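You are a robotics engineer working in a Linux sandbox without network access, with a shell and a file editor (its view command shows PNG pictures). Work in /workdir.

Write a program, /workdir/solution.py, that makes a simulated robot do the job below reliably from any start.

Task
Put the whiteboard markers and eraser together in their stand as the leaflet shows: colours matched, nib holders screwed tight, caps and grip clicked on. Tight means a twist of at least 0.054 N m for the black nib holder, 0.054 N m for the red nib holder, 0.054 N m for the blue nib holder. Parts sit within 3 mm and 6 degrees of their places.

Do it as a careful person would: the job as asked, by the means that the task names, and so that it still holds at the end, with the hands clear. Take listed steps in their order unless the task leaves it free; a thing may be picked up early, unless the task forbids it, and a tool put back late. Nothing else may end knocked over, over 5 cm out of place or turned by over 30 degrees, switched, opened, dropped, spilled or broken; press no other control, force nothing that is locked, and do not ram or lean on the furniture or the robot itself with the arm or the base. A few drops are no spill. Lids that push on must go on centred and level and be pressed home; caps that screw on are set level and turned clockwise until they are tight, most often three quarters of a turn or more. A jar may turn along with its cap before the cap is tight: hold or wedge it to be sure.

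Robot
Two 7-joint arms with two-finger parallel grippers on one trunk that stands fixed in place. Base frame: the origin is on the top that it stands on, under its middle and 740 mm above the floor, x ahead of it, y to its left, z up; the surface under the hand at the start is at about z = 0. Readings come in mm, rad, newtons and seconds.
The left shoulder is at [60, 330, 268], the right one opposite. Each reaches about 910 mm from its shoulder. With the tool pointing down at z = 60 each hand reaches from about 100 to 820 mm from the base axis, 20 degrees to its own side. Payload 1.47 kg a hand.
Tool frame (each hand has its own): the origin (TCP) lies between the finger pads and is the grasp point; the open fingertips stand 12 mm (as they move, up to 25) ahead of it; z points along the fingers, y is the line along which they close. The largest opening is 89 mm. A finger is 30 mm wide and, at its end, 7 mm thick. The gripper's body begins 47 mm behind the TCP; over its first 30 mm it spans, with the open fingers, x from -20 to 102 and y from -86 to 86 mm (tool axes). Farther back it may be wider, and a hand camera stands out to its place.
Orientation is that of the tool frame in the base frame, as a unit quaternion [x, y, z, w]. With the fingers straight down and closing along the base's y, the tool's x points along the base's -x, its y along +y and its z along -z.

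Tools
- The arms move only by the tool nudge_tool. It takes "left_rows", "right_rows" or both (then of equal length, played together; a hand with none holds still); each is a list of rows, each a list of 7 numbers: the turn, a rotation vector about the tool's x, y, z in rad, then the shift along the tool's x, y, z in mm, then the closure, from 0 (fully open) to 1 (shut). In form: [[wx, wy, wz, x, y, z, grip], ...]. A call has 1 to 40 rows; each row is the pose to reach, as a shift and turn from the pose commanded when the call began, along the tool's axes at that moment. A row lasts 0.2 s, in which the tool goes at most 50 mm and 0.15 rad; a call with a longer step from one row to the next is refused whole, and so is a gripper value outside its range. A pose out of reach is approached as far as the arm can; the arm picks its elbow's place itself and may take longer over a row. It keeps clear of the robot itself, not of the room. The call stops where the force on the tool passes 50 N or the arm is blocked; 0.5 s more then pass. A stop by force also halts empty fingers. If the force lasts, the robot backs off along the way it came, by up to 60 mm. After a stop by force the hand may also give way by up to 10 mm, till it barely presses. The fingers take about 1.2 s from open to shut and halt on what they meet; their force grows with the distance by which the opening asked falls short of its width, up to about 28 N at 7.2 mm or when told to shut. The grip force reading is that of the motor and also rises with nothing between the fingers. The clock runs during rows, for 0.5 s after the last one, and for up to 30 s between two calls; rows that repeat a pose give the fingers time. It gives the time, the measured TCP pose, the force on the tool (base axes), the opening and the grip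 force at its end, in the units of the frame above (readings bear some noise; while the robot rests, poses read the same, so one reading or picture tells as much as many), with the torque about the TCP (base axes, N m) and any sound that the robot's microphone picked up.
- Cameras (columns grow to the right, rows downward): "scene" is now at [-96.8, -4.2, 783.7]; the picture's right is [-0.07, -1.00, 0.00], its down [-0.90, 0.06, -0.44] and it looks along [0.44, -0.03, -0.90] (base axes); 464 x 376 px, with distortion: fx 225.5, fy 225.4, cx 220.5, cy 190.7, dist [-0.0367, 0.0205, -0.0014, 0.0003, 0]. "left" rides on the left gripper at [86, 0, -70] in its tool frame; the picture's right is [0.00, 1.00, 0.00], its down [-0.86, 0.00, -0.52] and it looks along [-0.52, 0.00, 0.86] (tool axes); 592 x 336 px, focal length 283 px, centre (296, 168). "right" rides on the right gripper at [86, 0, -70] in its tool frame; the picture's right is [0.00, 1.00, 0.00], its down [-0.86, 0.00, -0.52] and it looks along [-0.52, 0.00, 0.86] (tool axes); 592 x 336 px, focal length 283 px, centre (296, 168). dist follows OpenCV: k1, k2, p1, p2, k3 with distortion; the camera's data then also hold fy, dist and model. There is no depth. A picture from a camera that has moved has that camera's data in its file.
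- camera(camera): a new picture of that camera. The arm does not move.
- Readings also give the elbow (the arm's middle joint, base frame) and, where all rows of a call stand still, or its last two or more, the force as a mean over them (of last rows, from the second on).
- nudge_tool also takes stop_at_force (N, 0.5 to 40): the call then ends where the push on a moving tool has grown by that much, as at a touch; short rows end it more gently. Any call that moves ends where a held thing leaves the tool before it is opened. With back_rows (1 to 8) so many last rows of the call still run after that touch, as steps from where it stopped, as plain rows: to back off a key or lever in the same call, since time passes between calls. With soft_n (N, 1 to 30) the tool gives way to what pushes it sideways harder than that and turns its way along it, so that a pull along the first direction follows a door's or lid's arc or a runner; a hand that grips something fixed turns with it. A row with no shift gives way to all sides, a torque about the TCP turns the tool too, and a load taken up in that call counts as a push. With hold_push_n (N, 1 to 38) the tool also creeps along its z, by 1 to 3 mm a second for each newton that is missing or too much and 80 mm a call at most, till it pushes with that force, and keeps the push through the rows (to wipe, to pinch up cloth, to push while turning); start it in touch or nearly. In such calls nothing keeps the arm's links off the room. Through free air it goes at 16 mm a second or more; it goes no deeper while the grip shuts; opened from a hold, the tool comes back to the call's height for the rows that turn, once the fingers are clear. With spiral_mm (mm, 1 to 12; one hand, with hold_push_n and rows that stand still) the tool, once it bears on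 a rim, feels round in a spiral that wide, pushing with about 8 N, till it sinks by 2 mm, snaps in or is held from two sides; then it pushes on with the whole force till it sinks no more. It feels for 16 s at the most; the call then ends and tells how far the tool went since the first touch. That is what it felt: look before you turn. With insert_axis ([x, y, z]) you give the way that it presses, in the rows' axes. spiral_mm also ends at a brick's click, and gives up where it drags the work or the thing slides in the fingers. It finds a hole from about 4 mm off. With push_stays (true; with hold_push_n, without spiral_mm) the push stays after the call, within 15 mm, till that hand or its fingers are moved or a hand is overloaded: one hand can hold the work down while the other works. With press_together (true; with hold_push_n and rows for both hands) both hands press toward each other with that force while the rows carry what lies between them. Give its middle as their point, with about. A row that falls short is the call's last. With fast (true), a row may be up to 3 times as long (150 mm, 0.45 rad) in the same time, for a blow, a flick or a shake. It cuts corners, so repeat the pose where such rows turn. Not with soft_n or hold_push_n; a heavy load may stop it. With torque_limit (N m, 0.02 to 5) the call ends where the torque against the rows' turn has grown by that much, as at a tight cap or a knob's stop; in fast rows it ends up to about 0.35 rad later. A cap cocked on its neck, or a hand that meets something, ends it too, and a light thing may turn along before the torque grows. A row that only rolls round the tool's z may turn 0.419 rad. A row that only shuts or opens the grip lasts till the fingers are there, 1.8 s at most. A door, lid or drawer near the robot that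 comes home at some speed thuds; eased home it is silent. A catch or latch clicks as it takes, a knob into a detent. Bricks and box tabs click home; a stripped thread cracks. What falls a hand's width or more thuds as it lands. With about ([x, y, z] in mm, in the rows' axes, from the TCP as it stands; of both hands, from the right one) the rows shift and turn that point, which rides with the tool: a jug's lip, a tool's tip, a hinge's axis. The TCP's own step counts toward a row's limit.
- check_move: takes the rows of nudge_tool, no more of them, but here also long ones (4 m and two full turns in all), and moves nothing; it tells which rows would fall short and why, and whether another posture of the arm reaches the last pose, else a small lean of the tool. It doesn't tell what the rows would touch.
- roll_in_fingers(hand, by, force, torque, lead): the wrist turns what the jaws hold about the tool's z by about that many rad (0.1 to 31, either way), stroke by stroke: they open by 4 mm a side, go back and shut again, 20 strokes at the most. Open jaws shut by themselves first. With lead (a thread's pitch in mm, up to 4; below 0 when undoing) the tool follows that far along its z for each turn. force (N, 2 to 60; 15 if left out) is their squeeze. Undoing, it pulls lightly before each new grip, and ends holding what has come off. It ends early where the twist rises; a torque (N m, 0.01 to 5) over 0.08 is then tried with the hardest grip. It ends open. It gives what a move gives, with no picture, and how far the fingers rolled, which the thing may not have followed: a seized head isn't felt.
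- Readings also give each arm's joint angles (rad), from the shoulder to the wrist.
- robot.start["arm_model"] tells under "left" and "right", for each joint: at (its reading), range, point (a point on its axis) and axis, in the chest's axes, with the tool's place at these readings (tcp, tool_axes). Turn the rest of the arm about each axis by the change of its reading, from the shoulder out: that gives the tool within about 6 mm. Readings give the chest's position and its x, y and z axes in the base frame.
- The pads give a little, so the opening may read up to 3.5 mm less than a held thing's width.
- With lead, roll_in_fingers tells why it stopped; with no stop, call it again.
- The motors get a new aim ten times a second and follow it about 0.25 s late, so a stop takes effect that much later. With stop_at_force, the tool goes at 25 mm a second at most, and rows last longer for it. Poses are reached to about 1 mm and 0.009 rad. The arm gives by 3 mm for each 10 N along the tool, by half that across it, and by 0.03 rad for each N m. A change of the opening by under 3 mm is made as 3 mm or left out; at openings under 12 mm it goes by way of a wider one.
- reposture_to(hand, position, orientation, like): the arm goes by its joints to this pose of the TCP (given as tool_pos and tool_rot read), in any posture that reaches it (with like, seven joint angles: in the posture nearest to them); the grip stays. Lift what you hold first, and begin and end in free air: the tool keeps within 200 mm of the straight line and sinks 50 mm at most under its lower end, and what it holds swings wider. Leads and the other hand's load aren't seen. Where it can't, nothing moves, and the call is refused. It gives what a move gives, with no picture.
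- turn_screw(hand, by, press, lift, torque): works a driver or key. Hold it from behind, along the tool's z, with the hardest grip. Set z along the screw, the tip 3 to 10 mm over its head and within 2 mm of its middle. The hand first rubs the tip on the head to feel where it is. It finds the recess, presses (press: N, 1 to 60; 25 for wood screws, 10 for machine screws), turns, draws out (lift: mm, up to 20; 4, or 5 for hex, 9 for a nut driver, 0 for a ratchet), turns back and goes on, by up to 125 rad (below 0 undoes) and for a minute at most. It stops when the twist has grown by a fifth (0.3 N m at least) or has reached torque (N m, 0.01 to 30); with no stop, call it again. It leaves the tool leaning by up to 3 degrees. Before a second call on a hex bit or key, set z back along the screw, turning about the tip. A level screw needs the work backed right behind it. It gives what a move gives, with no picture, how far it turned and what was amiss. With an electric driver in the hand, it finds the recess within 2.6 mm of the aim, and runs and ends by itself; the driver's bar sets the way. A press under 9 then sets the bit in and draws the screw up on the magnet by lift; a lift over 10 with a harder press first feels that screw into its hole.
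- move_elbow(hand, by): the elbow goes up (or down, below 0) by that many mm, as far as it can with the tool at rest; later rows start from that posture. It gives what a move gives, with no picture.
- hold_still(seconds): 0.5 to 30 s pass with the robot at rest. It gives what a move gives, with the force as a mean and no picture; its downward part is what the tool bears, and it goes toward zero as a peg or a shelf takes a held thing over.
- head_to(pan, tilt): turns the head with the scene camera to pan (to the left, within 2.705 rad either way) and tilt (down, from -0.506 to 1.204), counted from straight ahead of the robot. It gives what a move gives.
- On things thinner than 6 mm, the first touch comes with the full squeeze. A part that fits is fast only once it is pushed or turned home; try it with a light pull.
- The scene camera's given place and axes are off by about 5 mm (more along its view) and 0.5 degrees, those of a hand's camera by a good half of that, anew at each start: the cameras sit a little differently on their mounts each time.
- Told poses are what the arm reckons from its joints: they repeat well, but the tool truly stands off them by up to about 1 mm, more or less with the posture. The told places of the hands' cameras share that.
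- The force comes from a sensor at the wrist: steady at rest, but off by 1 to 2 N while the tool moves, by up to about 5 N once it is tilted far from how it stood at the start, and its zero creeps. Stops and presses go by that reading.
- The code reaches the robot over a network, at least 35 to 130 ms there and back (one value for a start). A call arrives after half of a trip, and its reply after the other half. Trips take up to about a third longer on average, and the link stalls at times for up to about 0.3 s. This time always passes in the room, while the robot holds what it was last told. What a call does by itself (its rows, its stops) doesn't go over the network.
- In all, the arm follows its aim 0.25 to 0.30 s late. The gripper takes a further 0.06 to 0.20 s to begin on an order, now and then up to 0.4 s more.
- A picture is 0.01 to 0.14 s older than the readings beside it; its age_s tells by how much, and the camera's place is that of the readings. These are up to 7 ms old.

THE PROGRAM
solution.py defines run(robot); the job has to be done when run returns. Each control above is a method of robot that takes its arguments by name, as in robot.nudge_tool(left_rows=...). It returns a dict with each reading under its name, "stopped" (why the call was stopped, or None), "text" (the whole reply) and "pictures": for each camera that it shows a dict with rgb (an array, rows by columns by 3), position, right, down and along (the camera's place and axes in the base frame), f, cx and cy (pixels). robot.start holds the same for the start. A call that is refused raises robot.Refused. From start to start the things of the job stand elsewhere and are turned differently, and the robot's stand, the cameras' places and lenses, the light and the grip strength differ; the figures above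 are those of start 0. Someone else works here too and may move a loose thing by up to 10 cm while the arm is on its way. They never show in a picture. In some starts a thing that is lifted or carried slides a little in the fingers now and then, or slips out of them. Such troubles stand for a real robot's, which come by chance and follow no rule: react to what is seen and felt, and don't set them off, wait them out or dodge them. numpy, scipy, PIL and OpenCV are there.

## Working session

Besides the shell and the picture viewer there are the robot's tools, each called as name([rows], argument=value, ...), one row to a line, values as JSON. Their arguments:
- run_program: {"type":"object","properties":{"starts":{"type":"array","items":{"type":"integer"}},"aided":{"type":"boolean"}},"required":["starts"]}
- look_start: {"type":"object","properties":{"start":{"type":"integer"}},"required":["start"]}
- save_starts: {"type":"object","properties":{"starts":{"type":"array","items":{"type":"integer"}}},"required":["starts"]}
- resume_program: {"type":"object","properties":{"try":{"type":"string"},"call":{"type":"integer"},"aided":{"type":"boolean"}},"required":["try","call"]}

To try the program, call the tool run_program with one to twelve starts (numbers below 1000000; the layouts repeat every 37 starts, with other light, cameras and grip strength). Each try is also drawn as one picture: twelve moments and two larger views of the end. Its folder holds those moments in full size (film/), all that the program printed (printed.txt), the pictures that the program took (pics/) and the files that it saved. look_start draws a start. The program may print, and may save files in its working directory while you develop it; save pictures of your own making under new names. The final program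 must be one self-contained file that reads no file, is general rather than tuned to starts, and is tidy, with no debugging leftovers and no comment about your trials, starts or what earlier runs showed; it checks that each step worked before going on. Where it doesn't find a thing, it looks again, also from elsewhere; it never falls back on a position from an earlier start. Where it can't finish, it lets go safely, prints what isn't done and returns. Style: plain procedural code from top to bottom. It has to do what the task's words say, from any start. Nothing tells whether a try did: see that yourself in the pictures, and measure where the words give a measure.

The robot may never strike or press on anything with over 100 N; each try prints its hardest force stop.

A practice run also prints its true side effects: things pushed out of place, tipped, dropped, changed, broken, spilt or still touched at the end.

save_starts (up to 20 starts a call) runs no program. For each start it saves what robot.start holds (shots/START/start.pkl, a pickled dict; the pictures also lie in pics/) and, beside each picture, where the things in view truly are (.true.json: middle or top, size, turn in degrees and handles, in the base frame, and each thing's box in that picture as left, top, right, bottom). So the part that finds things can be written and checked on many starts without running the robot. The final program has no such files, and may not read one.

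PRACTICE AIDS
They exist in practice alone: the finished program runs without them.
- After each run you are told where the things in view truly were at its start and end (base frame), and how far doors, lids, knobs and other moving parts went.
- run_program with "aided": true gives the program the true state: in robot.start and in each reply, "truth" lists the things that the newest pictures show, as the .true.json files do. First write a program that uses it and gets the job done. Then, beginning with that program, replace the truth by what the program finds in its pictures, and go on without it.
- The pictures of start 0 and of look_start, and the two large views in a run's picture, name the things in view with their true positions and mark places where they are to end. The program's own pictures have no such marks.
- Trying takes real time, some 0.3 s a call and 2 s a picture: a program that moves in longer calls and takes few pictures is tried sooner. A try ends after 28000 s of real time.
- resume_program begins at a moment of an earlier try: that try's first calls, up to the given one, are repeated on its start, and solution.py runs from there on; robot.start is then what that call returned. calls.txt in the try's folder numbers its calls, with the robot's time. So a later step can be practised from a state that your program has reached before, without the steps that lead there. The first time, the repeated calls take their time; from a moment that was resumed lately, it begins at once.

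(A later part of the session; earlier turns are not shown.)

```bash
cd /workdir; cat src/45_recognition.py
```

```text
# ------------------------------------------------------------------------------------ recognition

def lose_track(name, keep_in_rack=False):
    trust.pop(name, None)
    if name in things:
        last_seen[name] = things.pop(name)[:3, 3]
    if name in seated:
        seated.remove(name)
    if name in racked and not keep_in_rack:
        racked.remove(name)


def range_of(view, points):
    return np.linalg.norm(points - view["pose"][:3, 3], axis=-1)


def beside(view, names):
    """The pixels that show neither these things, nor the robot, nor what it holds."""
    pieces = [piece for name in names if name in things for piece in body_of(name)]
    pieces += [piece for hand, (name, grasp) in held.items() for piece in body_of(name, tool_of(hand) @ grasp)]
    return view["seen"] * (1 - covered(view, pieces, 3))


def well_seen(view, cells):
    """Whether a small part on each of these spots of the table would have been found."""
    seen = beside(view, ["stand", "rack", "leaflet"] + seated + racked)
    around = [sample(seen, project(view, cells + offset)[None])[0] > 0.9 for offset in box((-12, 12), (-12, 12), [0])]
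    return np.all(around, 0) & (range_of(view, cells) < FAR)


def is_bare(view, point):
    """Whether a picture shows nothing but wood round a spot of the table."""
    around = covered(view, [rings([(0, 55)], *point[:2])]) * beside(view, [])
    note("   bare", "%.3f" % ((around * (view["maps"]["wood"] < 0.2)).sum() / (around.sum() + 1)), around.sum())  # dbg
    return (around * (view["maps"]["wood"] < 0.2)).sum() <= 0.06 * around.sum()


def place_holder(name, pose):
    """Note where the stand or the rack is, and with it all that stands in it."""
    things[name] = pose
    for part in seated if name == "stand" else []:
        things[part] = seat_of(part) if part in done else waiting_pose_of(part)
    for part in racked if name == "rack" else []:
        things[part] = slot_of(part)


def template_of(name):
    """Points by which the stand or the rack is told from all else: colour, x, y, z, weight."""
    top = BLOCK[name][2]
    if name == "stand":
        template = [(hue, x + dx, LABEL_ROW, top, 2) for hue, (x, _) in SOCKETS.items() for dx in (-8, 0, 8)]
        template += [("light", x, y, top, 0.7) for x in (-143, -91, -33, 25, 143) for y in (-30, 0, 30)]
        return template + [("wood", x, y, top, 0.4) for x in (-120, -40, 40, 120) for y in (-75, 75)]
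    template = []
    for part, (x, y) in slots.items():
        if part not in racked:
            template += [("dark", x, y, top, 1)] + [("wood", x + dx, y, top, 0.25) for dx in (-20, 20)]
        elif kind_of(part) == "barrel":
            template += [("any", x, y, z, 0.6) for z in (55, 75, 90)] + [("wood", x + dx, y, 90, 0.5) for dx in (-26, 26)]
        else:
            template += [("light", x, y, 90, 2)] + [("wood", x + dx, y, 90, 0.5) for dx in (-20, 20)]
    return template


def match_holder(view, name, pose):
    """Fit the stand or the rack to a picture: its pose, how well its edges and its colours agree, the share in sight."""
    seen = beside(view, seated + (racked if name == "stand" else []))
    shapes = [shape_of(name)]
    if name == "stand":  # its sides may be lit as brightly as its top
        shapes.append([("plain", body_of(name, np.eye(4)))] + shapes[0][1:])
    fits = [fit(view, shape, pose, pose, (10, 10, 0, 0, 0, 0.1), seen, (12, 8, 5, 3, 2, 2)) for shape in shapes]
    pose, support, sight = max(fits, key=lambda found: found[1])
    template = template_of(name)
    pixels = project(view, carry(pose, [point[1:4] for point in template]))[None]
    weights = sample(seen, pixels)[0] * [point[4] for point in template]
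    evidence = [sample(view["maps"][point[0]], pixels)[0, i] for i, point in enumerate(template)]
    return pose, support, (weights @ evidence + 1) / (weights.sum() + 1), sight


def steepness(view, point):
    return (view["pose"][2, 3] - point[2]) / range_of(view, point)


def follow_holder(view, name):
    """Bring the place of the stand or the rack up to date, or give it up where the picture tells against it."""
    believed, top = things[name], carry(things[name], (0, 0, BLOCK[name][2]))
    pose, support, agreement, sight = match_holder(view, name, believed)
    change = (inverse(believed) @ pose)[:2, 3]  # dbg
    if sight > 0.05: note("   follow", name, change, "%.1f" % np.degrees(turn_between(believed, pose)[2]), "sup %.2f agr %.2f sight %.2f r %.0f steep %.2f" % (support, agreement, sight, range_of(view, top), steepness(view, top)))  # dbg
    away, steep = range_of(view, top), steepness(view, top)
    if sight < (0.1 if away < 260 and steep > 0.8 and support > 0.85 else 0.2) or away > FAR or steep < 0.3:
        return
    if support > (0.45 if agreement > 0.8 else 0.55) and agreement > 0.7:
        if (away < NEAR and steep > 0.55) or distance(pose, believed) > 6:
            place_holder(name, pose)
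    elif sight > 0.3 and (support < 0.3 or agreement < (0.7 if sight > 0.5 and away < NEAR else 0.6)):
        note("lost", name)  # dbg
        lose_track(name)
        for part in racked if name == "rack" else []:
            lose_track(part, keep_in_rack=True)
            tints.pop(slots[part], None)


def leaflet_foot():
    return carry(things["leaflet"], box([0], np.linspace(-1, 1, 5) * LEAFLET_WIDTH / 2, [0]))


def follow_leaflet(view):
    """Bring the leaflet's place up to date where a picture shows a good part of its edge from near by."""
    believed = things["leaflet"]
    if range_of(view, leaflet_foot()).min() < NEAR:
        seen = beside(view, [name for name in things if name != "leaflet"])
        pose, support, sight = fit(view, shape_of("leaflet"), believed, believed, (6, 6, 0, 0, 0, 0.02), seen, (12, 8, 5, 3, 2))
        if support > 0.6 and sight > 0.08:
            things["leaflet"] = pose


def find_holders(views):
    """Search the pictures for the stand and the rack, as far as they are missing."""
    for name in missing_holders():
        masked = [dict(view, seen=beside(view, ["leaflet", "stand"])) for view in views]
        score, rough = search(masked, template_of(name), 4, np.radians(np.arange(0, 360, 3)))
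        matches = [match_holder(view, name, rough) for view in masked if score > 0.35]
        matches = [match for match in matches if match[1] > 0.55 and match[2] > 0.75 and match[3] > 0.45]
        note("search", name, "%.2f" % score, rough[:2, 3], [np.round(match[1:], 2) for match in matches])  # dbg
        if matches:
            place_holder(name, max(matches, key=lambda match: match[1] * match[3])[0])


def missing_holders():
    return [name for name in ("stand", "rack") if name not in things and (name == "stand" or racked)]


def sort_rack(view):
    """Tell which part stands in which slot: of a row, the red one looks reddest and the blue one bluest."""
    for part in racked:
        shaft = rings([(z, thickness_of(part) / 2 - 1) for z in ((68, 84) if kind_of(part) == "barrel" else (45, 80))])
        top = [carry(things[part], rings(WHITE_END))] if kind_of(part) == "cartridge" else []
        mine = covered(view, [carry(things[part], shaft)]) * (1 - covered(view, top, 2))
        mine *= beside(view, [other for other in racked if other != part])
        tints[slots[part]] = tints.get(slots[part], 1.0) + (view["rgb"] * mine[..., None]).sum((0, 1))
    for kind in RACK_ROWS:
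        parts = [part for part in racked if kind_of(part) == kind]
        places = [slots[part] for part in parts]
        likeness = [[np.log(tints[place]) @ TINT[colour_of(part)] for place in places] for part in parts]
        if parts:
            slots.update((parts[i], places[j]) for i, j in zip(*linear_sum_assignment(likeness, maximize=True)))
    place_holder("rack", things["rack"])


def top_of(name):
    return body_of(name)[0][1::2]


def table_sight(view):
    """The pixels that show the table; near its edge, the wood tells just how far it goes."""
    pixels = np.stack(np.meshgrid(*map(np.arange, view["seen"].shape[::-1])), -1)
    spots, spanned = on_level(view, pixels, 10), np.zeros(view["seen"].shape, np.uint8)
    wood = pixels[(view["maps"]["wood"] > 0.7) & over_table(spots, -10)]
    if len(wood):
        cv2.fillConvexPoly(spanned, cv2.convexHull(wood.astype(np.int32)), 1)
    return spanned | over_table(spots, 25)


def free_sight(view):
    """The pixels in which a loose part may show: the table, the stand's and the rack's bare tops, colour on their sides."""
    seen = beside(view, ["stand", "rack"]) * table_sight(view)
    for name in ("stand", "rack"):
        if name in things:
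            marks = [carry(things[name], piece) for _, pieces in shape_of(name)[name == "stand":] for piece in pieces]
            marks += [carry(things[name], rings([(BLOCK[name][2], SOCKET_RADIUS)], *spot)) for spot in SOCKETS.values() if name == "stand"]
            faces = np.maximum(covered(view, [top_of(name)]), covered(view, body_of(name), 3) * view["vivid"])
            seen = np.maximum(seen, faces * (1 - covered(view, marks, 3)))
    if "leaflet" in things:
        margin = LEAFLET_MARGIN * (range_of(view, leaflet_foot()).min() < NEAR)
        printed = np.maximum(body_of("leaflet", np.eye(4))[0], (margin, -np.inf, 0))
        seen *= 1 - covered(view, [carry(things["leaflet"], printed)], 3)
    on_pad = view["vivid"] * beside(view, [name for name in seated + racked if name != "pad"])
    return seen * np.maximum(beside(view, seated + racked), on_pad)


def patch_of(view, name, pose):
    return covered(view, [carry(pose, piece) for piece in shape_of(name)[0][1]])


def overlap(patch, blob, seen):
    """How well a patch and a blob agree; the blob's half-sure pixels may lie inside the patch or outside."""
    return (patch * np.minimum(2 * blob, 1)).sum() / ((patch * seen).sum() + ((1 - patch) * ramp(blob, 0.5, 1)).sum() + 1)


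def level_at(point):
    """The height of what a loose part would rest on at a spot."""
    for name in ["pad"] * ("pad" in seated) + ["stand", "rack"]:
        if name in things and (abs(carry(inverse(things[name]), point)[:2]) < np.array(BLOCK[name][:2]) / 2 - 2).all():
            return ENTRANCE["grip"] if name == "pad" else BLOCK[name][2]
    return 0.0


def centre_of(mask):
    moments = cv2.moments(mask)
    return np.array([moments["m10"], moments["m01"]]) / max(moments["m00"], 1e-6)


def pale(view):
    return view["maps"]["plain"] * (1 - view["maps"]["dark"])


def paleness(view, patch):
    return (patch * pale(view)).sum() / (patch.sum() + 1)


def has_band(view, pose):
    """Whether a picture shows the white label of a barrel at the pose."""
    return paleness(view, covered(view, [carry(pose, rings([(z, 8) for z in BAND]))])) > 0.35


def explain(view, seen, blob, name):
    """The resting pose in which a part looks most like a blob, and how like: (score, pose)."""
    pixel = centre_of(blob)
    level = level_at(on_level(view, pixel, BLOCK["stand"][2] + 6))
    point = on_level(view, pixel, level + 10)
    if not 0.3 < blob.sum() / (patch_of(view, name, shift(z=level) @ lying(name, point, 0)).sum() + 1) < 3:
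        return 0, None
    guesses = []
    headings = ALL_ROUND[:12] if kind_of(name) in ("cap", "pad", "grip") else ALL_ROUND
    poses = [lying(name, point, heading) for heading in headings] + [standing(point)]
    if name in BLOCK and name in let_go_at:
        poses += [pose for heading in headings for pose in ways_to_rest(name, point, heading)[2:4]]
    for pose in poses:
        aim = on_level(view, pixel, level + middle_of(name, pose)[2])
        pose = shift(*(aim - middle_of(name, pose))) @ pose
        for _ in range(2):
            pose = shift(*(aim - on_level(view, centre_of(patch_of(view, name, pose) * seen), aim[2]))) @ pose
        guesses.append((overlap(patch_of(view, name, pose), blob, seen), pose))
    found = [(0, None)]
    guesses = [guess for guess in guesses if guess[0] > 0.5 and (kind_of(name) != "barrel" or has_band(view, guess[1]))]
    for _, pose in sorted(guesses, key=lambda guess: -guess[0])[:4]:
        pose, support, sight = fit_on_table(view, shape_of(name), pose, middle_of(name, pose), seen, (4, 3, 2, 2))
        found.append((overlap(patch_of(view, name, pose), blob, seen) * (0.5 + 0.5 * support) * (sight > 0.7), pose))
    return max(found, key=lambda guess: guess[0])


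def sightings(view, seen, names):
    """Those loose parts, all of one colour, that a picture shows: name -> (pose, how well it is seen)."""
    if not names:
        return {}
    kernel, colour = np.ones((3, 3), np.uint8), view["maps"][colour_of(names[0])] * seen
    colour = cv2.morphologyEx(cv2.morphologyEx(colour, cv2.MORPH_OPEN, kernel), cv2.MORPH_CLOSE, kernel) * seen
    count, labels, boxes, centres = cv2.connectedComponentsWithStats((colour > 0.35).astype(np.uint8))
    blobs = []
    for label in np.flatnonzero(boxes[1:, 4] > 40) + 1:
        point, blob = on_level(view, centres[label], 10), np.pad(labels == label, 3).astype(np.uint8)
        rim = cv2.dilate(blob, kernel, iterations=2) - blob
        whole = np.pad(seen, 3)[rim > 0].mean()
        worth = ramp(whole, 0.5, 0.9) * min(NEAR / range_of(view, point), 1) * ramp(steepness(view, point), 0.1, 0.45)
        better_known = any(np.linalg.norm(middle_of(name) - point) < 30 and trust.get(name, 0) > worth
                           for name in names if name in things)
        if whole > 0.55 and range_of(view, point) < FAR + 40 and not better_known:
            blobs.append((colour * cv2.dilate(blob, kernel)[3:-3, 3:-3], worth))
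    if not blobs:
        return {}
    options = [[explain(view, seen, blob, name) for blob, _ in blobs] for name in names]
    least = 0.7 if kind_of(names[0]) in BLOCK else 0.58
    merits = np.array([[max(score - least, 0) for score, _ in row] for row in options])
    SCORES[0] = {names[i]: (merits[i, j] + least, merits[:, j] + least, blobs[j][1]) for i, j in zip(*linear_sum_assignment(merits, maximize=True))}  # dbg
    pairs = zip(*linear_sum_assignment(merits, maximize=True))
    return {names[i]: (options[i][j][1], blobs[j][1] * ramp(options[i][j][0], 0.45, 0.82)) for i, j in pairs if merits[i, j] > 0}


def end_for_end(name, pose):
    """The pose of a part that is turned over on its place, its lower end where the upper one was."""
    return pose @ shift(z=length_of(name)) @ tip_over(np.pi) @ spin(np.pi)


def is_gone(view, seen, name, found):
    """Whether a picture shows the place of a loose part bare, or another part there."""
    patch, middle = patch_of(view, name, things[name]), middle_of(name)
    for other, (pose, worth) in found.items():
        clash = 35 if kind_of(other) == "barrel" else 14 * (worth >= trust.get(name, 0))
        if other != name and np.linalg.norm(middle_of(other, pose) - middle) < clash:
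            return True
    around = covered(view, body_of(name), 6)
    in_sight = (around * seen).sum() > 0.92 * around.sum() and around[1:-1, 1:-1].sum() == around.sum() > 100
    return in_sight and range_of(view, middle) < FAR and (view["maps"][colour_of(name)] * around).sum() < 0.25 * patch.sum()


def taken_by(view, found):
    return covered(view, [piece for name, (pose, _) in found.items() for piece in body_of(name, pose)], 2)


def note_on_end(view, name):
    """A long part may stand on end right below where it left the fingers; tells whether a picture shows it there."""
    pose = shift(z=level_at(let_go_at[name])) @ standing(let_go_at[name])
    seen = beside(view, in_front_of(view, middle_of(name, pose)))
    pose, support, sight = fit_on_table(view, shape_of(name), pose, middle_of(name, pose), seen, (12, 8, 5, 3, 2, 2))
    ON_END[0] = support, sight, 0, is_shown(view, name, pose), pose  # dbg
    if support < 0.24 or sight < 0.6 or not is_shown(view, name, pose):
        return False
    things[name], trust[name], let_go_at[name] = pose, 1, middle_of(name, pose)
    note("   on end", name, OFF(name))  # dbg
    return True


def note_on_stand(view):
    """The pad may have dropped on the stand, from whose grey only its boss tells it."""
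    plane = things["stand"] @ shift(*TRAY, BLOCK["stand"][2] + length_of("pad") + 1)
    if range_of(view, plane[:3, 3]) < NEAR and steepness(view, plane[:3, 3]) > 0.5:
        poses = [plane @ spin(heading) for heading in np.arange(0, np.pi, 0.05)]
        marks = np.array([joint_marks(view, "pad", pose, 65) for pose in poses])
        turn, x, y = np.unravel_index(marks.argmax(), marks.shape)
        if marks.max() > 0.15:
            things["pad"], trust["pad"] = poses[turn] @ shift(x - 65, y - 65, -length_of("pad") - 1), 1
            note("   on stand", "%.2f" % marks.max(), OFF("pad"))  # dbg


def note_parts(view, focus):
    """Bring the places of the loose parts up to date."""
    free, busy = free_sight(view), seated + racked + in_hands()
    on_end = [name for name in slots if name in let_go_at and name not in busy and note_on_end(view, name)]
    free, busy = free * beside(view, on_end), busy + on_end
    if "pad" in let_go_at and "pad" not in busy and ("pad" not in things or level_of("pad") > 30):
        note_on_stand(view)
    tops = covered(view, [top_of(name) for name in ("stand", "rack") if name in things])
    for colour in ("plain", "green") + COLOURS[::-1]:
        names = [name for name in PARTS if colour_of(name) == colour and name not in busy]
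        seen = free * beside(view, ["stand", "leaflet"]) if colour == "plain" else free
        barrel = [name for name in names if kind_of(name) == "barrel"]
        found = sightings(view, seen, barrel)
        found.update(sightings(view, seen * (1 - taken_by(view, found)), [name for name in names if name not in barrel]))
        for name in names:
            open_to = seen * (1 - tops) if name in things and middle_of(name)[2] < 30 else seen
            if name in things and is_gone(view, open_to, name, found):
                note("gone", name, things[name][:3, 3])  # dbg
                lose_track(name)
            if name in found and found[name][1] >= trust.get(name, 0):
                pose, trust[name] = found[name]
                note_part(view, name, pose)
            elif name == focus and name in things:
                pose, support, sight = fit_on_table(view, shape_of(name), things[name], middle_of(name), open_to)
                note("   tracked", name, support, sight)  # dbg
                if support > (0.38 if name in slots else 0.55) and sight > 0.4 and (name not in barrel or has_band(view, pose)):
                    note_part(view, name, pose)
                elif sight > 0.6:
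                    lose_track(name)
        free = free * (1 - taken_by(view, found))


def hollowness(view, name, facing):
    """Above 0 if the end of a cap or a block that faces the camera looks like its lower one, below 0 if like the upper."""
    if name in BLOCK:
        return joint_marks(view, name, facing @ shift(z=-BOSS * (name == "pad")), 3).max() * (-2 if name == "pad" else 2)
    bore, inner, outer = (covered(view, [carry(facing, rings([(0, radius)]))]) > 0 for radius in (5, 7.5, 9.5))
    if abs(facing[2, 2]) > 0.9 or (outer > inner).sum() <= 20 or not bore.any() or view["seen"][outer].mean() < 0.9:
        return 0
    within, rim = (np.median(view["rgb"].sum(2)[patch]) + 1e-3 for patch in (bore, outer > inner))
    return np.log(BORE_SHADE[colour_of(name)] * rim / within)


def note_part(view, name, pose):
    """Take a sighting for true; which way round a cap or a block lies is told by the clearest look at it."""
    reversible = kind_of(name) in ("cap", "pad", "grip")
    if name not in things or np.linalg.norm(middle_of(name, pose) - middle_of(name)) > 20:
        oriented.pop(name, None)
    elif reversible:
        alike = [turned @ spin(turn) for turned in (pose, end_for_end(name, pose)) for turn in (0, np.pi)[:1 + (name in BLOCK)]]
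        pose = max(alike, key=lambda turned: (turned * things[name])[:3, :3].sum(0) @ (name in BLOCK, 0, 1))
    things[name] = pose
    away = range_of(view, middle_of(name))
    end_on = (middle_of(name) - view["pose"][:3, 3]) @ pose[:3, 2] / away
    if reversible and abs(end_on) > 0.5 and away < NEAR:
        facing = pose if end_on > 0 else end_for_end(name, pose)
        sign = hollowness(view, name, facing)
        note("   hollow", name, "%.2f %.2f" % (sign, end_on))  # dbg
        if abs(sign) > max(oriented.get(name, 0), 0.15):
            things[name], oriented[name] = facing if sign > 0 else end_for_end(name, facing), abs(sign)
    note("   noted", name, OFF(name), "r %.0f" % away, "oriented" * (name in oriented), things[name][2, :3] if name in BLOCK else "")  # dbg


def slide_of(view, hand):
    """How far along its length a held block lies from where it is thought to be."""
    name, grasp = held[hand]
    grey = [piece for other in ("stand", "leaflet") if other in things and name == "pad" for piece in body_of(other)]
    seen = view["seen"] * (1 - covered(view, grey, 4))
    patches = {slide: patch_of(view, name, tool_of(hand) @ grasp @ shift(slide)) for slide in range(-72, 73, 3)}
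    blob = view["maps"][colour_of(name)] * seen * np.max(list(patches.values()), 0)
    SHADE[0] = {slide: round(float(overlap(patches[slide], blob, seen)), 2) for slide in patches}  # dbg
    return max(patches, key=lambda slide: overlap(patches[slide], blob, seen) - abs(slide) / 150)


def in_front_of(view, point):
    """The parts in the stand and in the rack that may hide what stands at a point."""
    return [name for name in seated + racked if name in things and range_of(view, middle_of(name)) < range_of(view, point)
            and np.linalg.norm((middle_of(name) - point)[:2]) > 12]


def is_shown(view, name, pose):
    """Whether a picture shows the upper end of a part that stands at the pose; None if it can't tell."""
    kind, middle = kind_of(name), middle_of(name, pose)
    if kind == "pad":
        mark = joint_marks(view, name, pose @ shift(z=length_of(name) + BOSS), 2).max()
        note("   shown", name, "%.2f" % mark)  # dbg
        return None if abs(mark) < 0.075 or range_of(view, middle) > NEAR else bool(mark > 0)
    low = length_of(name) - 18
    ends = [np.maximum(piece, (-99, -99, low)) * (0.8, 0.8, 1) for piece in body_of(name, np.eye(4)) if piece[:, 2].max() > low]
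    patch = covered(view, [carry(pose, piece) for piece in ([rings(IN_MOUTH)] if kind == "cartridge" else ends)])
    alike = [other for other in seated + racked if other != name and colour_of(other) == colour_of(name)]
    seen = patch * beside(view, in_front_of(view, middle) + ([] if kind == "cartridge" else alike))
    if kind == "cap":  # its flat top may glare
        seen *= 1 - covered(view, [carry(pose, rings([(length_of(name), 10.5)]))], 1) * pale(view)
    if seen.sum() < max(0.4 * patch.sum(), 25) or range_of(view, middle) > NEAR or patch[1:-1, 1:-1].sum() < patch.sum():
        return None
    share = paleness(view, seen) if kind == "cartridge" else (seen * view["maps"][colour_of(name)]).sum() / seen.sum()
    note("   shown", name, "%.2f" % share)  # dbg
    least = 0.8 if kind == "grip" else 0.5
    return None if abs(share - least) < 0.3 * (1 - least) else bool(share > least)


def note_returns(view):
    """A part that went missing over its slot or its seat may have dropped in there."""
    for name in [name for name in PARTS if name in last_seen and name not in [*things, *racked, *in_hands()]]:
        homes = [(racked, slot_of(name))] if name in slots and "rack" in things else []
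        if RESTS_ON[name] in done + ["stand"] and name not in BLOCK:
            homes.append((seated, waiting_pose_of(name)))
        for company, pose in homes:
            if np.linalg.norm((last_seen[name] - pose[:3, 3])[:2]) < 40 and name not in things and is_shown(view, name, pose):
                note("returned", name, pose[:3, 3])  # dbg
                company.append(name)
                things[name] = pose


def take_stock(views, focus=None):
    """Bring what is known of the things up to date with the last of these pictures."""
    for name in [name for name in ("stand", "rack") if name in things and (name == "stand" or racked)]:
        follow_holder(views[-1], name)
    find_holders(views)
    if "leaflet" in things:
        follow_leaflet(views[-1])
    if racked and "rack" in things:
        sort_rack(views[-1])
    if not missing_holders():
        note_returns(views[-1])
        note_parts(views[-1], focus)
```

```bash
cd /workdir; cat dev/t_v.py; python3 dev/t_v.py 056_start716 "[59,60,62,68]" 1.5 2
```

```text
# t_v.py run ids [scale] [cols] : picture with believed (yellow), truth (green) and refit (magenta) stand, plus believed parts
import sys
exec(open('/workdir/dev/env.py').read())
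run=sys.argv[1]; ids=eval(sys.argv[2]); sc=float(sys.argv[3]) if len(sys.argv)>3 else 1; cols=int(sys.argv[4]) if len(sys.argv)>4 else 2
ims=[]
for i in ids:
    v,d,T=loadx(f'/workdir/runs/{run}/v{i:03d}.pkl')
    items=[]
    for n in things:
        if n not in('leaflet',) and not (n=='rack' and not racked): items.append((shape_of(n),things[n],(0,255,255)))
    for h,(n,g) in held.items(): items.append((shape_of(n),tool_of(h)@g,(255,255,0)))
    if 'stand' in things:
        p,s,a,si=match_holder(v,'stand',things['stand']); items.append((shape_of('stand'),p,(255,0,255)))
        if 'stand' in T: print(i,'believed-true',(inverse(T['stand'])@things['stand'])[:2,3],'fit-true',(inverse(T['stand'])@p)[:2,3],'%.2f %.2f %.2f'%(s,a,si))
    ims.append(show(v,items,sc))
sheet(ims,cols,labels=ids)
59 believed-true [ 0.45 -0.21] fit-true [ 0.45 -0.03] 1.00 1.00 0.11
60 believed-true [ 0.45 -0.03] fit-true [ 0.44 -1.37] 0.57 0.85 0.03
62 believed-true [0.45 0.01] fit-true [ 0.45 -0.94] 0.43 0.85 0.03
68 believed-true [-0.57  0.04] fit-true [-0.57 -1.14] 0.58 0.85 0.02
```

View /workdir/view/a.png

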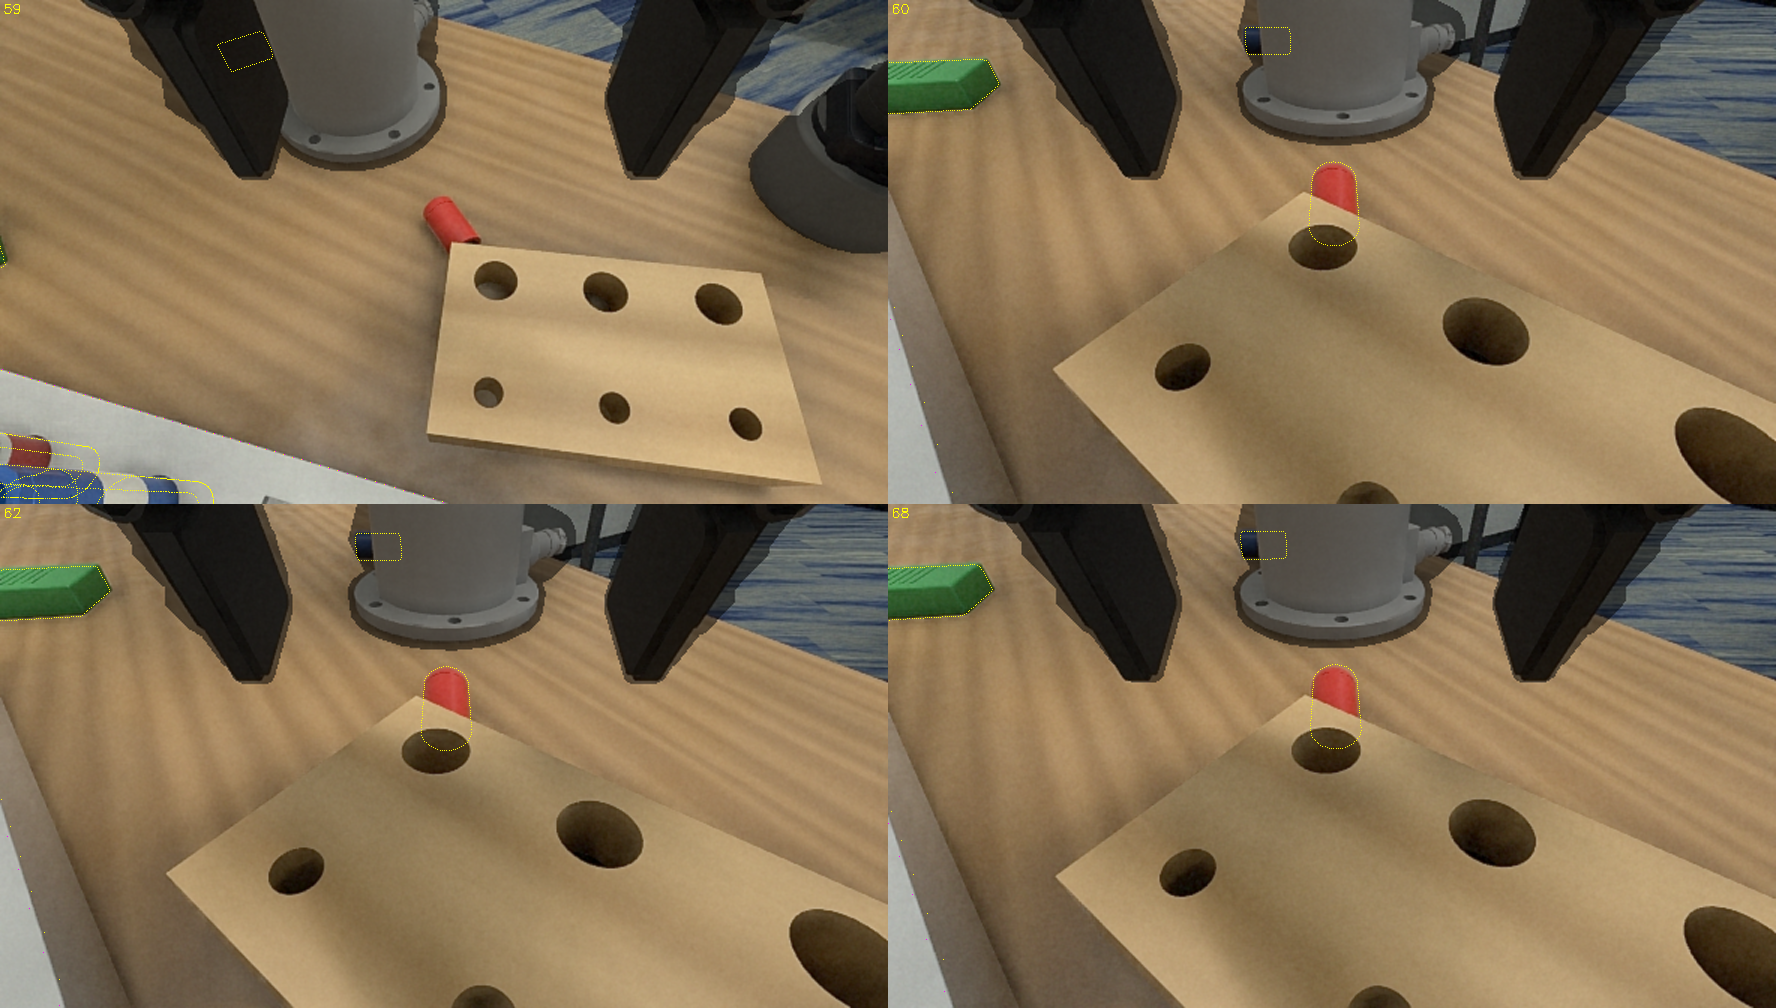

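```bash
cd /workdir; cat src/60_skills.py
```

```text
# ---------------------------------------------------------------------------------------- looking

def arrive(robot, plan):
    """Go to the first pose of a plan; where that fails, the plan is shunned from then on."""
    _, hand, chain, poses = plan
    if travel(robot, hand, chain) and settle(robot, hand, poses[0], 1.5):
        return True
    note("not arrived", hand, chain[0], joints_of(hand))  # dbg
    shunned.append(plan)
    return False


def arrive_by(robot, planner):
    """Plan and go, anew where the way proves shut; gives the plan that got there, or None."""
    for _ in range(3):
        plan = planner()
        if not plan or arrive(robot, plan):
            return plan
    return None


def look(robot, hand, focus=None, earlier=()):
    view = take_picture(robot, hand)
    take_stock([*earlier, view], focus)
    return view


def look_from(robot, plan, focus=None, earlier=()):
    """Carry out a plan for a view; gives the picture, or None."""
    if plan is None:
        return None
    set_fingers(robot, plan[1], FULLY_OPEN)
    return look(robot, plan[1], focus, earlier) if arrive(robot, plan) else None


def scan(robot, names):
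    """Look over the table, outward from where the things were last seen, till they are all found."""
    cells, spare = table_cells(25)
    doubt, views = 1.0 * (spare > 0), []
    for _ in range(50):
        missing = [name for name in names if name not in things]
        if not missing or len(views) == 24:
            break
        off = np.linalg.norm((cells - last_seen.get(missing[0], MIDDLE))[:, :2], axis=1)
        likely = np.exp(-off / (200 + 5 * len(views) ** 2)) * doubt
        candidates = np.argsort(-likely)[:300:3]
        nearness = np.exp(-np.linalg.norm(cells[candidates, None] - cells, axis=2) ** 2 / 150 ** 2)
        spot = cells[candidates[np.argmax(nearness @ likely * doubt[candidates])]]
        doubt[np.linalg.norm(cells - spot, axis=1) < 60] *= 0.3
        headings = ALL_ROUND[::2] + chance.random()
        note("find", len(missing), missing[0], "spot", spot, "doubt %.0f" % doubt.sum())  # dbg
        away = 270 if missing[0] in last_seen and len(views) < 2 else 400
        some = headings if len(views) < 6 else chance.permutation(headings)[:4]
        if len(views) % 5 == 2 and missing[0] in let_go_at and "stand" in things:
            spot, away, some = middle_of(missing[0], seat_of(missing[0])), 240, chance.permutation(headings)[:4]
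        plan = plan_view(spot, away, (0.3, 0.65), some) or plan_view(spot, 290, (0.1, 0.5, 0.9), headings)
        view = look_from(robot, plan, earlier=views[-4:])
        if view:
            views.append(view)
            doubt[well_seen(view, cells)] *= 0.06
    return all(name in things for name in names)


def find(robot, names):
    """Make sure of the things' places; the stand and the rack come first, as the parts are told from them."""
    return scan(robot, missing_holders()) and scan(robot, names)


def is_in_place(robot, name):
    """See that a part stands in its seat: from where the nearer hand is, and in doubt from better places."""
    view, denials = look(robot, min(HANDS, key=lambda hand: distance(tool_of(hand), seat_of(name)))), 0
    for slants in ((0.65, 0.9), (0.5, 0.8), None):
        shown = is_shown(view, name, things[name]) if view and "stand" in things else None
        denials += shown is False
        if shown or denials == 2 or slants is None or not find(robot, []):
            return shown or not denials
        top = carry(seat_of(name), (0, 0, length_of(name)))
        view = look_from(robot, plan_view(top, 210, slants, ALL_ROUND[::2] + chance.random()))


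def tell_ends_apart(robot, name):
    """Look at a lying cap, or at a block on edge, from either end, till it is clear which is the lower one."""
    for slant, side in ((0.95, 0), (0.95, 0.4), (0.78, 0.55)):
        if name in oriented or name not in things:
            return
        axis = heading_of(things[name][:3, 2])
        headings = [axis + turn + offset for turn in (0, np.pi) for offset in {-side, side}]
        look_from(robot, plan_view(middle_of(name), 190, (slant,), headings, skip=[name]), name)


# --------------------------------------------------------------------------------------- handling

def grips(hand, thickness):
    return -3.5 < width_of(hand) - thickness < 2


def holds_well(hand):
    """The fingers close further when a part has slid to their edge."""
    return hand in held and width_of(hand) > girth[hand] - 1.3


def height_over(hand, pose):
    return tool_of(hand)[2, 3] - pose[2, 3]


def bear(robot, hand, unloaded, push, aim=None):
    """Bring the tool's push to a force (base axes), in small steps that may keep it over an aim."""
    give, was_missing = 0.52, 0
    for _ in range(14):
        here, missing = tool_of(hand), push + force_on(hand) - unloaded
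        if abs(missing[2]) < 2 and np.linalg.norm(missing[:2]) < 2 + (aim is not None) * abs(push[2]) / 6:
            return
        if missing[2] * was_missing < -6:  # overshot: the arm is stiff in this posture
            give = max(0.55 * give, 0.25)
        target, was_missing = here if aim is None else aim, missing[2]
        move = np.clip((target - here)[:3, 3] + 0.3 * missing, -2.5, 2.5)
        move[2] = np.clip(give * missing[2], -4.5, 6)
        nudge(robot, hand, [row(hand, np.cross(here[:3, 2], target[:3, 2]) @ here[:3, :3], move @ here[:3, :3])])
        note("   bear", push, force_on(hand) - unloaded, (tool_of(hand) - target)[:3, 3], sounds[-1:])  # dbg


def ease_off(robot, hand, unloaded, aim=None):
    bear(robot, hand, unloaded, np.zeros(3), aim)


def squeezed(name, tool):
    """The pose of a part that lay askew between the fingers, once they have turned it into line with them."""
    turn = wrap(2 * (heading_of(tool[:3, 1]) - heading_of(things[name][:3, 2])) + np.pi) / 2
    return frame(waist_of(name)) @ spin(turn) @ frame(-waist_of(name)) @ things[name]


def pick_up(robot, name, plan):
    """Take a part as planned, after a last look at it."""
    _, hand, _, (above, tool) = plan
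    believed, width = things[name], span_of(name, tool)
    set_fingers(robot, hand, width)
    if not arrive(robot, plan):
        return False
    look(robot, hand, name)
    if name not in things:
        return False
    change = things[name] @ inverse(believed)
    above, tool = change @ above, change @ tool
    if (distance(things[name], believed) > 15 or np.linalg.norm(turn_between(things[name], believed)) > 0.3
            or hand_room(tool, hand_balls(width), obstacles([name])) < -3):
        note("moved", name, believed[:3, 3], things[name][:3, 3])  # dbg
        return False
    if settle(robot, hand, above) and not glide(robot, hand, tool, 5, stop_at_force=5):
        note("touched", name, (tool_of(hand) - tool)[:3, 3], force_on(hand))  # dbg
        glide(robot, hand, shift(z=1.5) @ tool_of(hand))
    elif is_at(hand, tool, 4):
        settle(robot, hand, tool)
    if not is_at(hand, tool, 4) or np.linalg.norm((tool_of(hand) - tool)[:2, 3]) > 2.5:
        note("SHORT", name, (tool_of(hand) - tool)[:3, 3])  # dbg
        shunned.append(plan)
        glide(robot, hand, above, 12)
        return False
    set_fingers(robot, hand, 0)
    note("gripped", name, hand, width_of(hand), (tool_of(hand) - tool)[:3, 3], force_on(hand))  # dbg
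    askew = 0.15 < abs(tool[:3, 1] @ things[name][:3, 2]) < 0.985
    thinnest = STEM if askew and kind_of(name) == "nib holder" else min(thickness_of(name), width - FINGER_GAP)
    if thinnest - 3.5 < width_of(hand) < width - FINGER_GAP + 5:
        (taken_upright.add if is_upright(things[name]) else taken_upright.discard)(name)
        pose = squeezed(name, tool) if askew and width_of(hand) < thickness_of(name) + 4 else things[name]
        held[hand], girth[hand] = (name, inverse(tool) @ pose), width_of(hand)
        above = above @ inverse(tool) @ tool_of(hand)
    else:
        set_fingers(robot, hand, width)
    lose_track(name)
    let_go_at.pop(name, None)
    glide(robot, hand, above, 12)
    slide = slide_of(look(robot, hand), hand) if hand in held and name in BLOCK else 0
    if abs(slide) > 8:
        note("SLID", name, slide)  # dbg
        held[hand] = name, held[hand][1] @ shift(slide)
        lay_down(robot, hand)
    return hand in held


def rake_out(robot, name, plan):
    """Push or roll a part to where the fingers can get round it; afterwards it has to be found anew."""
    (_, hand, _, (above, start, end)), believed = plan, middle_of(name)
    set_fingers(robot, hand, 0)
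    if arrive(robot, plan) and look(robot, hand, name) and name in things and np.linalg.norm(middle_of(name) - believed) < 4:
        glide(robot, hand, start, 2.5, stop_at_force=3)
        note("rake", name, (tool_of(hand) - start)[:3, 3], force_on(hand), (end - start)[:3, 3], start[:3, 2])  # dbg
        if not is_at(hand, start, 9) or not glide(robot, hand, end @ inverse(start) @ tool_of(hand), 5, stop_at_force=7):
            shunned.append(plan)
        note("raked", name, (tool_of(hand) - end)[:3, 3], force_on(hand))  # dbg
        glide(robot, hand, above @ inverse(start) @ tool_of(hand), 12)
        lose_track(name)


def release(robot, hand, pose, way_out):
    """Open the fingers from a part that now rests at the pose, and draw them away."""
    name, _ = held.pop(hand)
    things[name], trust[name], let_go_at[name] = pose, 1, middle_of(name, pose)
    if name in BLOCK:  # it may topple, and has to be looked at again
        del trust[name]
        oriented.pop(name, None)
    set_fingers(robot, hand, width_of(hand) + FINGER_GAP)
    glide(robot, hand, way_out, 12)


def lay_down(robot, hand):
    """Set the part in a hand down on a free spot of the table; failing that, on whatever is below it."""
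    for _ in range(4):
        plan = hand in held and find(robot, []) and hand in held and plan_laying(hand)
        if plan and arrive(robot, plan) and hand in held:
            (name, grasp), (above, tool), unloaded = held[hand], plan[3], force_on(hand)
            if is_bare(look(robot, hand), middle_of(name, tool @ grasp)):
                glide(robot, hand, shift(z=20) @ tool, 8, stop_at_force=4)
                glide(robot, hand, tool, 2.5, stop_at_force=3)
            if hand in held and height_over(hand, tool) < 15:
                ease_off(robot, hand, unloaded)
                release(robot, hand, shift(z=-0.5) @ tool @ grasp, above)
                note("laid", name, things[name][:3, 3])  # dbg
                return
            glide(robot, hand, above)
            shunned.append(plan)
    if hand in held:
        (name, grasp), above = held[hand], tool_of(hand)
        note("LAST RESORT", name, above[:3, 3])  # dbg
        glide(robot, hand, shift(z=-above[2, 3]) @ above, 8, stop_at_force=3)
        if hand in held:
            release(robot, hand, tool_of(hand) @ grasp, above)
        lose_track(name)


def move_aside(robot, name):
    """Take a part and set it down on a free spot; tells whether there was a way to take it."""
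    plan = plan_move(name)
    if plan and pick_up(robot, name, plan):
        lay_down(robot, plan[1])
    return bool(plan)


def make_room(robot, name):
    """Free a part that the fingers can't get round: move its loose neighbours away, or else rake it out."""
    away = {other: gaps(np.vstack(body_of(other)), np.array(solids_of(name))).min()
            for other in PARTS if other in things and other not in [name, *seated, *racked]}
    if not any(move_aside(robot, other) for other in sorted(away, key=away.get) if away[other] < 40):
        plan = name not in racked and plan_rake(name)
        if plan:
            rake_out(robot, name, plan)
        elif not any(move_aside(robot, other) for other in sorted(away, key=away.get) if 40 <= away[other] < 90):
            lose_track(name)


def line_up(robot, hand):
    """Look at the stand and the held part, and bring the part over its seat; gives the poses of seating."""
    for _ in range(3):
        if not holds_well(hand):
            return None
        look(robot, hand)
        if "stand" not in things:
            return None
        name, grasp = held[hand]
        turn = heading_of((inverse(seat_of(name)) @ tool_of(hand) @ grasp)[:2, 0])
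        if kind_of(name) in BLOCK:
            turn = np.round(turn / np.pi) * np.pi
        poses = seating(name, seat_of(name) @ spin(turn) @ inverse(grasp))
        if not is_at(hand, poses[1], 25) or hand_room(poses[2], hand_balls(width_of(hand)), obstacles([name])) < -5:
            return None
        if is_at(hand, poses[1], 4):
            return poses
        settle(robot, hand, poses[1])
    return None


def tap_round(robot, hand, spots):
    """Press the held part lightly on what it rests on, at one spot after another; tells whether it sank."""
    sunk = tool_of(hand)[2, 3] - 1.6
    step(robot, hand, [(0, 0, -2), (0, 0, -3.5)])
    for x, y in np.diff(spots, axis=0, append=spots[:1]):
        note("   tap", "%.1f" % (tool_of(hand)[2, 3] - sunk - 1.6), tool_of(hand)[:2, 3], force_on(hand))  # dbg
        if not holds_well(hand) or tool_of(hand)[2, 3] < sunk:
            break
        step(robot, hand, [(0, 0, 5.5), (x, y, 5.5), (x, y, 5.5), (x, y, 2), (x, y, 0)])
    return tool_of(hand)[2, 3] < sunk


def wriggle(robot, hand, unloaded):
    """Feel for a barrel's socket in a spiral, and twist the barrel where it sticks; tells whether it sank."""
    grasp, sunk = held[hand][1], tool_of(hand)[2, 3] - 7
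    nudge(robot, hand, [row(hand)] * 2, hold_push_n=6, spiral_mm=4, insert_axis=(-grasp[:3, 2]).tolist())
    for turn in (0.3, -0.3, -0.3, 0.3):
        note("   tap", "%.1f" % (tool_of(hand)[2, 3] - sunk - 7), tool_of(hand)[:2, 3], force_on(hand))  # dbg
        if not holds_well(hand) or tool_of(hand)[2, 3] < sunk:
            break
        bear(robot, hand, unloaded, -5 * UP)
        nudge(robot, hand, [row(hand, turn * k / 3 * grasp[:3, 2]) for k in (1, 2, 3)], about=grasp[:3, 3].tolist())
    return tool_of(hand)[2, 3] < sunk


def level_shift(tool, across, along):
    return shift(*(across * np.cross(tool[:3, 1], UP) + along * tool[:3, 1]))


def feel_slide(robot, hand, above, name):
    """Touch the held part on the rim of its seat; gives how much lower it hangs in the fingers than was thought."""
    balls, solids = hand_balls(width_of(hand)), obstacles([RESTS_ON[name]])
    starts = [level_shift(above, *side * np.array(ON_RIM[kind_of(name)])) @ above for side in (1, -1)]
    start = max(starts, key=lambda pose: hand_room(shift(z=-WAITS_ABOVE) @ pose, balls, solids))
    settle(robot, hand, start, stop_at_force=5)
    touched = not glide(robot, hand, shift(z=-WAITS_ABOVE - 5.5) @ start, 2.5, stop_at_force=3.5)
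    slide = height_over(hand, start) + WAITS_ABOVE
    note("felt", touched, "%.1f" % slide, force_on(hand))  # dbg
    glide(robot, hand, start)
    return slide if touched else 0


def lower_into_seat(robot, hand, let_go, entrance):
    """Lower the held part till it rests, feeling for the way in where it meets a rim; tells whether it is in."""
    kind, unloaded = kind_of(held[hand][0]), force_on(hand)
    hangs = kind == "cartridge"
    for _ in range(6):
        lowest = shift(z=-height_over(hand, let_go) - (0 if hangs else 5)) @ tool_of(hand)
        rests = not glide(robot, hand, lowest, 2.5, stop_at_force=3.5) or (force_on(hand) - unloaded)[2] > 1.5
        height = height_over(hand, let_go)
        deep = height < SEATED_WITHIN[kind] or "snap" in sounds
        note("down", kind, rests, (tool_of(hand) - let_go)[:3, 3], force_on(hand) - unloaded, width_of(hand))  # dbg
        astray = height > entrance + 12 or (hangs and height < entrance - 4.5)  # a cartridge that low is beside the barrel
        if not holds_well(hand) or not rests or astray or (deep and kind != "nib holder"):
            break
        if kind == "barrel":
            sank = wriggle(robot, hand, unloaded)
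        else:
            spread = TAP_SPREAD[kind] * (1 if height > entrance - 8 else 0.5)
            sank = tap_round(robot, hand, THREAD_TAPS[:6 if height < 0.7 else None] if deep else RIM_TAPS * spread)
        ease_off(robot, hand, unloaded)
        if not sank:
            break
    ease_off(robot, hand, unloaded)
    if kind == "nib holder":  # one that sinks nowhere has caught its thread, and would draw the barrel out with it
        return hand in held and rests and (deep or holds_well(hand) and height < entrance + 3)
    return holds_well(hand) and deep and (rests or hangs)


def put_in(robot, hand):
    """Bring the held part into its seat and let it go there."""
    name, grasp = held[hand]
    kind = kind_of(name)
    plan = arrive_by(robot, lambda: holds_well(hand) and plan_seating(hand, name, grasp))
    if not plan or not holds_well(hand) or not settle(robot, hand, plan[3][1], stop_at_force=5):
        return False
    for attempt, offset in enumerate((0, 4.5, -4.5)):
        poses = line_up(robot, hand)
        if not poses:
            break
        high, above, let_go = (level_shift(pose, offset, 0) @ pose for pose in poses)
        entrance = (above - let_go)[2, 3] - WAITS_ABOVE
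        if kind in ON_RIM:
            let_go = shift(z=feel_slide(robot, hand, above, name)) @ let_go
        if settle(robot, hand, above, stop_at_force=5) and holds_well(hand) and lower_into_seat(robot, hand, let_go, entrance):
            release(robot, hand, waiting_pose_of(name), high)
            return True
        upside_down = kind == "cap" and attempt and height_over(hand, let_go) > 20
        settle(robot, hand, shift(z=-height_over(hand, above)) @ tool_of(hand))
        if hand in held and upside_down:
            held[hand], oriented[name] = (name, end_for_end(name, grasp)), 0
            taken_upright.discard(name)
            break
    glide(robot, hand, shift(z=-height_over(hand, plan[3][0])) @ tool_of(hand))
    return False


def over_seat(robot, name, plan, width):
    """Go above a part that waits in its seat and look again; gives the plan's poses, brought up to date."""
    if plan is None:
        return None
    planned = seat_of(name)
    set_fingers(robot, plan[1], max(width, 40))
    if not arrive(robot, plan):
        return None
    view = look(robot, plan[1])
    if "stand" not in things or distance(seat_of(name), planned) > 12 or is_shown(view, name, things[name]) is False:
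        return None
    set_fingers(robot, plan[1], width)
    poses = [seat_of(name) @ inverse(planned) @ pose for pose in plan[3]]
    return poses if settle(robot, plan[1], poses[0]) else None


def twist(robot, hand, angle, **options):
    count = int(abs(angle) / 0.4) + 1
    nudge(robot, hand, [row(hand, (0, 0, angle * k / count)) for k in range(1, count + 1)], **options)


def screw_tight(robot, name):
    """Run a nib holder down under a light push, then twist it home."""
    plan = plan_strokes(name)
    poses = over_seat(robot, name, plan, STEM + FINGER_GAP)
    if not poses:
        return False
    hand, start, stroke = plan[1], poses[1], sum(turn_between(a, b)[2] for a, b in zip(poses, poses[1:]))
    turned, hard_turn, tight = 0.0, 0.0, False
    while not tight and stroke > 0.4 and turned < 2.5 * RUN_DOWN and hard_turn < min(4 * stroke + 2, 14):
        aim = shift(z=max(RESTS_HIGH["nib holder"] + 2.5 - turned * PITCH / (2 * np.pi), 2)) @ start
        if not settle(robot, hand, aim, **({} if turned else {"stop_at_force": 5})):
            if now["stopped"]:
                break
            start, stroke = start @ spin(0.15), stroke - 0.15  # the arm falls short of the stroke's start
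            continue
        unloaded = force_on(hand)
        set_fingers(robot, hand, 0)
        note("stroke", name, hand, "%.1f of %.1f" % (turned, stroke), width_of(hand), force_on(hand) - unloaded, joints_of(hand), TWIST(name))  # dbg
        if not STEM - 3.5 < width_of(hand) < thickness_of(name) + 2:
            break
        if turned < RUN_DOWN or not grips(hand, STEM):
            twist(robot, hand, stroke, hold_push_n=6 if turned < RUN_DOWN else 14)
            note("   turned", (tool_of(hand) - poses[1])[:3, 3], force_on(hand) - unloaded, now[hand + "_moment"])  # dbg
        else:
            hard_turn += stroke
            tight = twist_home(robot, hand, aim, unloaded, stroke)
        made = wrap(heading_of(aim[:2, 0]) - heading_of(tool_of(hand)[:2, 0]), -0.5)
        turned, stroke = turned + made, stroke if made > stroke - 0.2 else made - 0.15
        ease_off(robot, hand, unloaded, aim)
        set_fingers(robot, hand, STEM + FINGER_GAP)
        if not tight:
            twist(robot, hand, -made)
    if not tight:
        shunned.append(plan)
    note("screwed", name, tight, TWIST(name))  # dbg
    set_fingers(robot, hand, STEM + FINGER_GAP)
    glide(robot, hand, shift(z=50) @ tool_of(hand), 12)
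    return tight


def twist_home(robot, hand, aim, unloaded, stroke):
    """One stroke with the barrel wedged in its socket; tells whether the twist rose well past tight.

    The push goes down and along the stand, toward its middle, where it can neither slide nor tip it.
    """
    slack, steps, high_readings = now[hand + "_moment"][2], max(int(stroke / 0.3), 6), 0
    bear(robot, hand, unloaded, -30 * UP, aim)
    for count in range(steps):
        bear(robot, hand, unloaded, min(6 + 0.5 * count, 10) * things["stand"][:3, 0] - 32 * UP)
        twist(robot, hand, stroke / steps)
        high_readings += count > 0 and now[hand + "_moment"][2] - slack > 1.35 * TIGHT
        note("   hard", (tool_of(hand) - aim)[:3, 3], force_on(hand) - unloaded, now[hand + "_moment"], slack, TWIST(seated[-1]))  # dbg
        if high_readings == 2:
            break
    bear(robot, hand, unloaded, -30 * UP)
    return high_readings == 2


def press_home(robot, name):
    """Press on a cap or the grip with shut fingers till it snaps on."""
    plan = plan_press(name)
    poses = over_seat(robot, name, plan, 0)
    if not poses:
        return False
    hand, (above, tool) = plan[1], poses
    unloaded = force_on(hand)
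    if glide(robot, hand, shift(z=10) @ tool, 5, stop_at_force=4):
        glide(robot, hand, shift(z=-4) @ tool, 1.5, stop_at_force=3)
    aim = tool_of(hand)
    note("press", name, (aim - tool)[:3, 3], force_on(hand) - unloaded)  # dbg
    if -2.5 < height_over(hand, tool) < 5:
        for force in (10, 16, 22, 28, 33, 37, 41, 44):
            bear(robot, hand, unloaded, -force * UP, aim)
            if "snap" in sounds and force > 25:
                break
    ease_off(robot, hand, unloaded, aim)
    glide(robot, hand, above, 12)
    return "snap" in sounds
```

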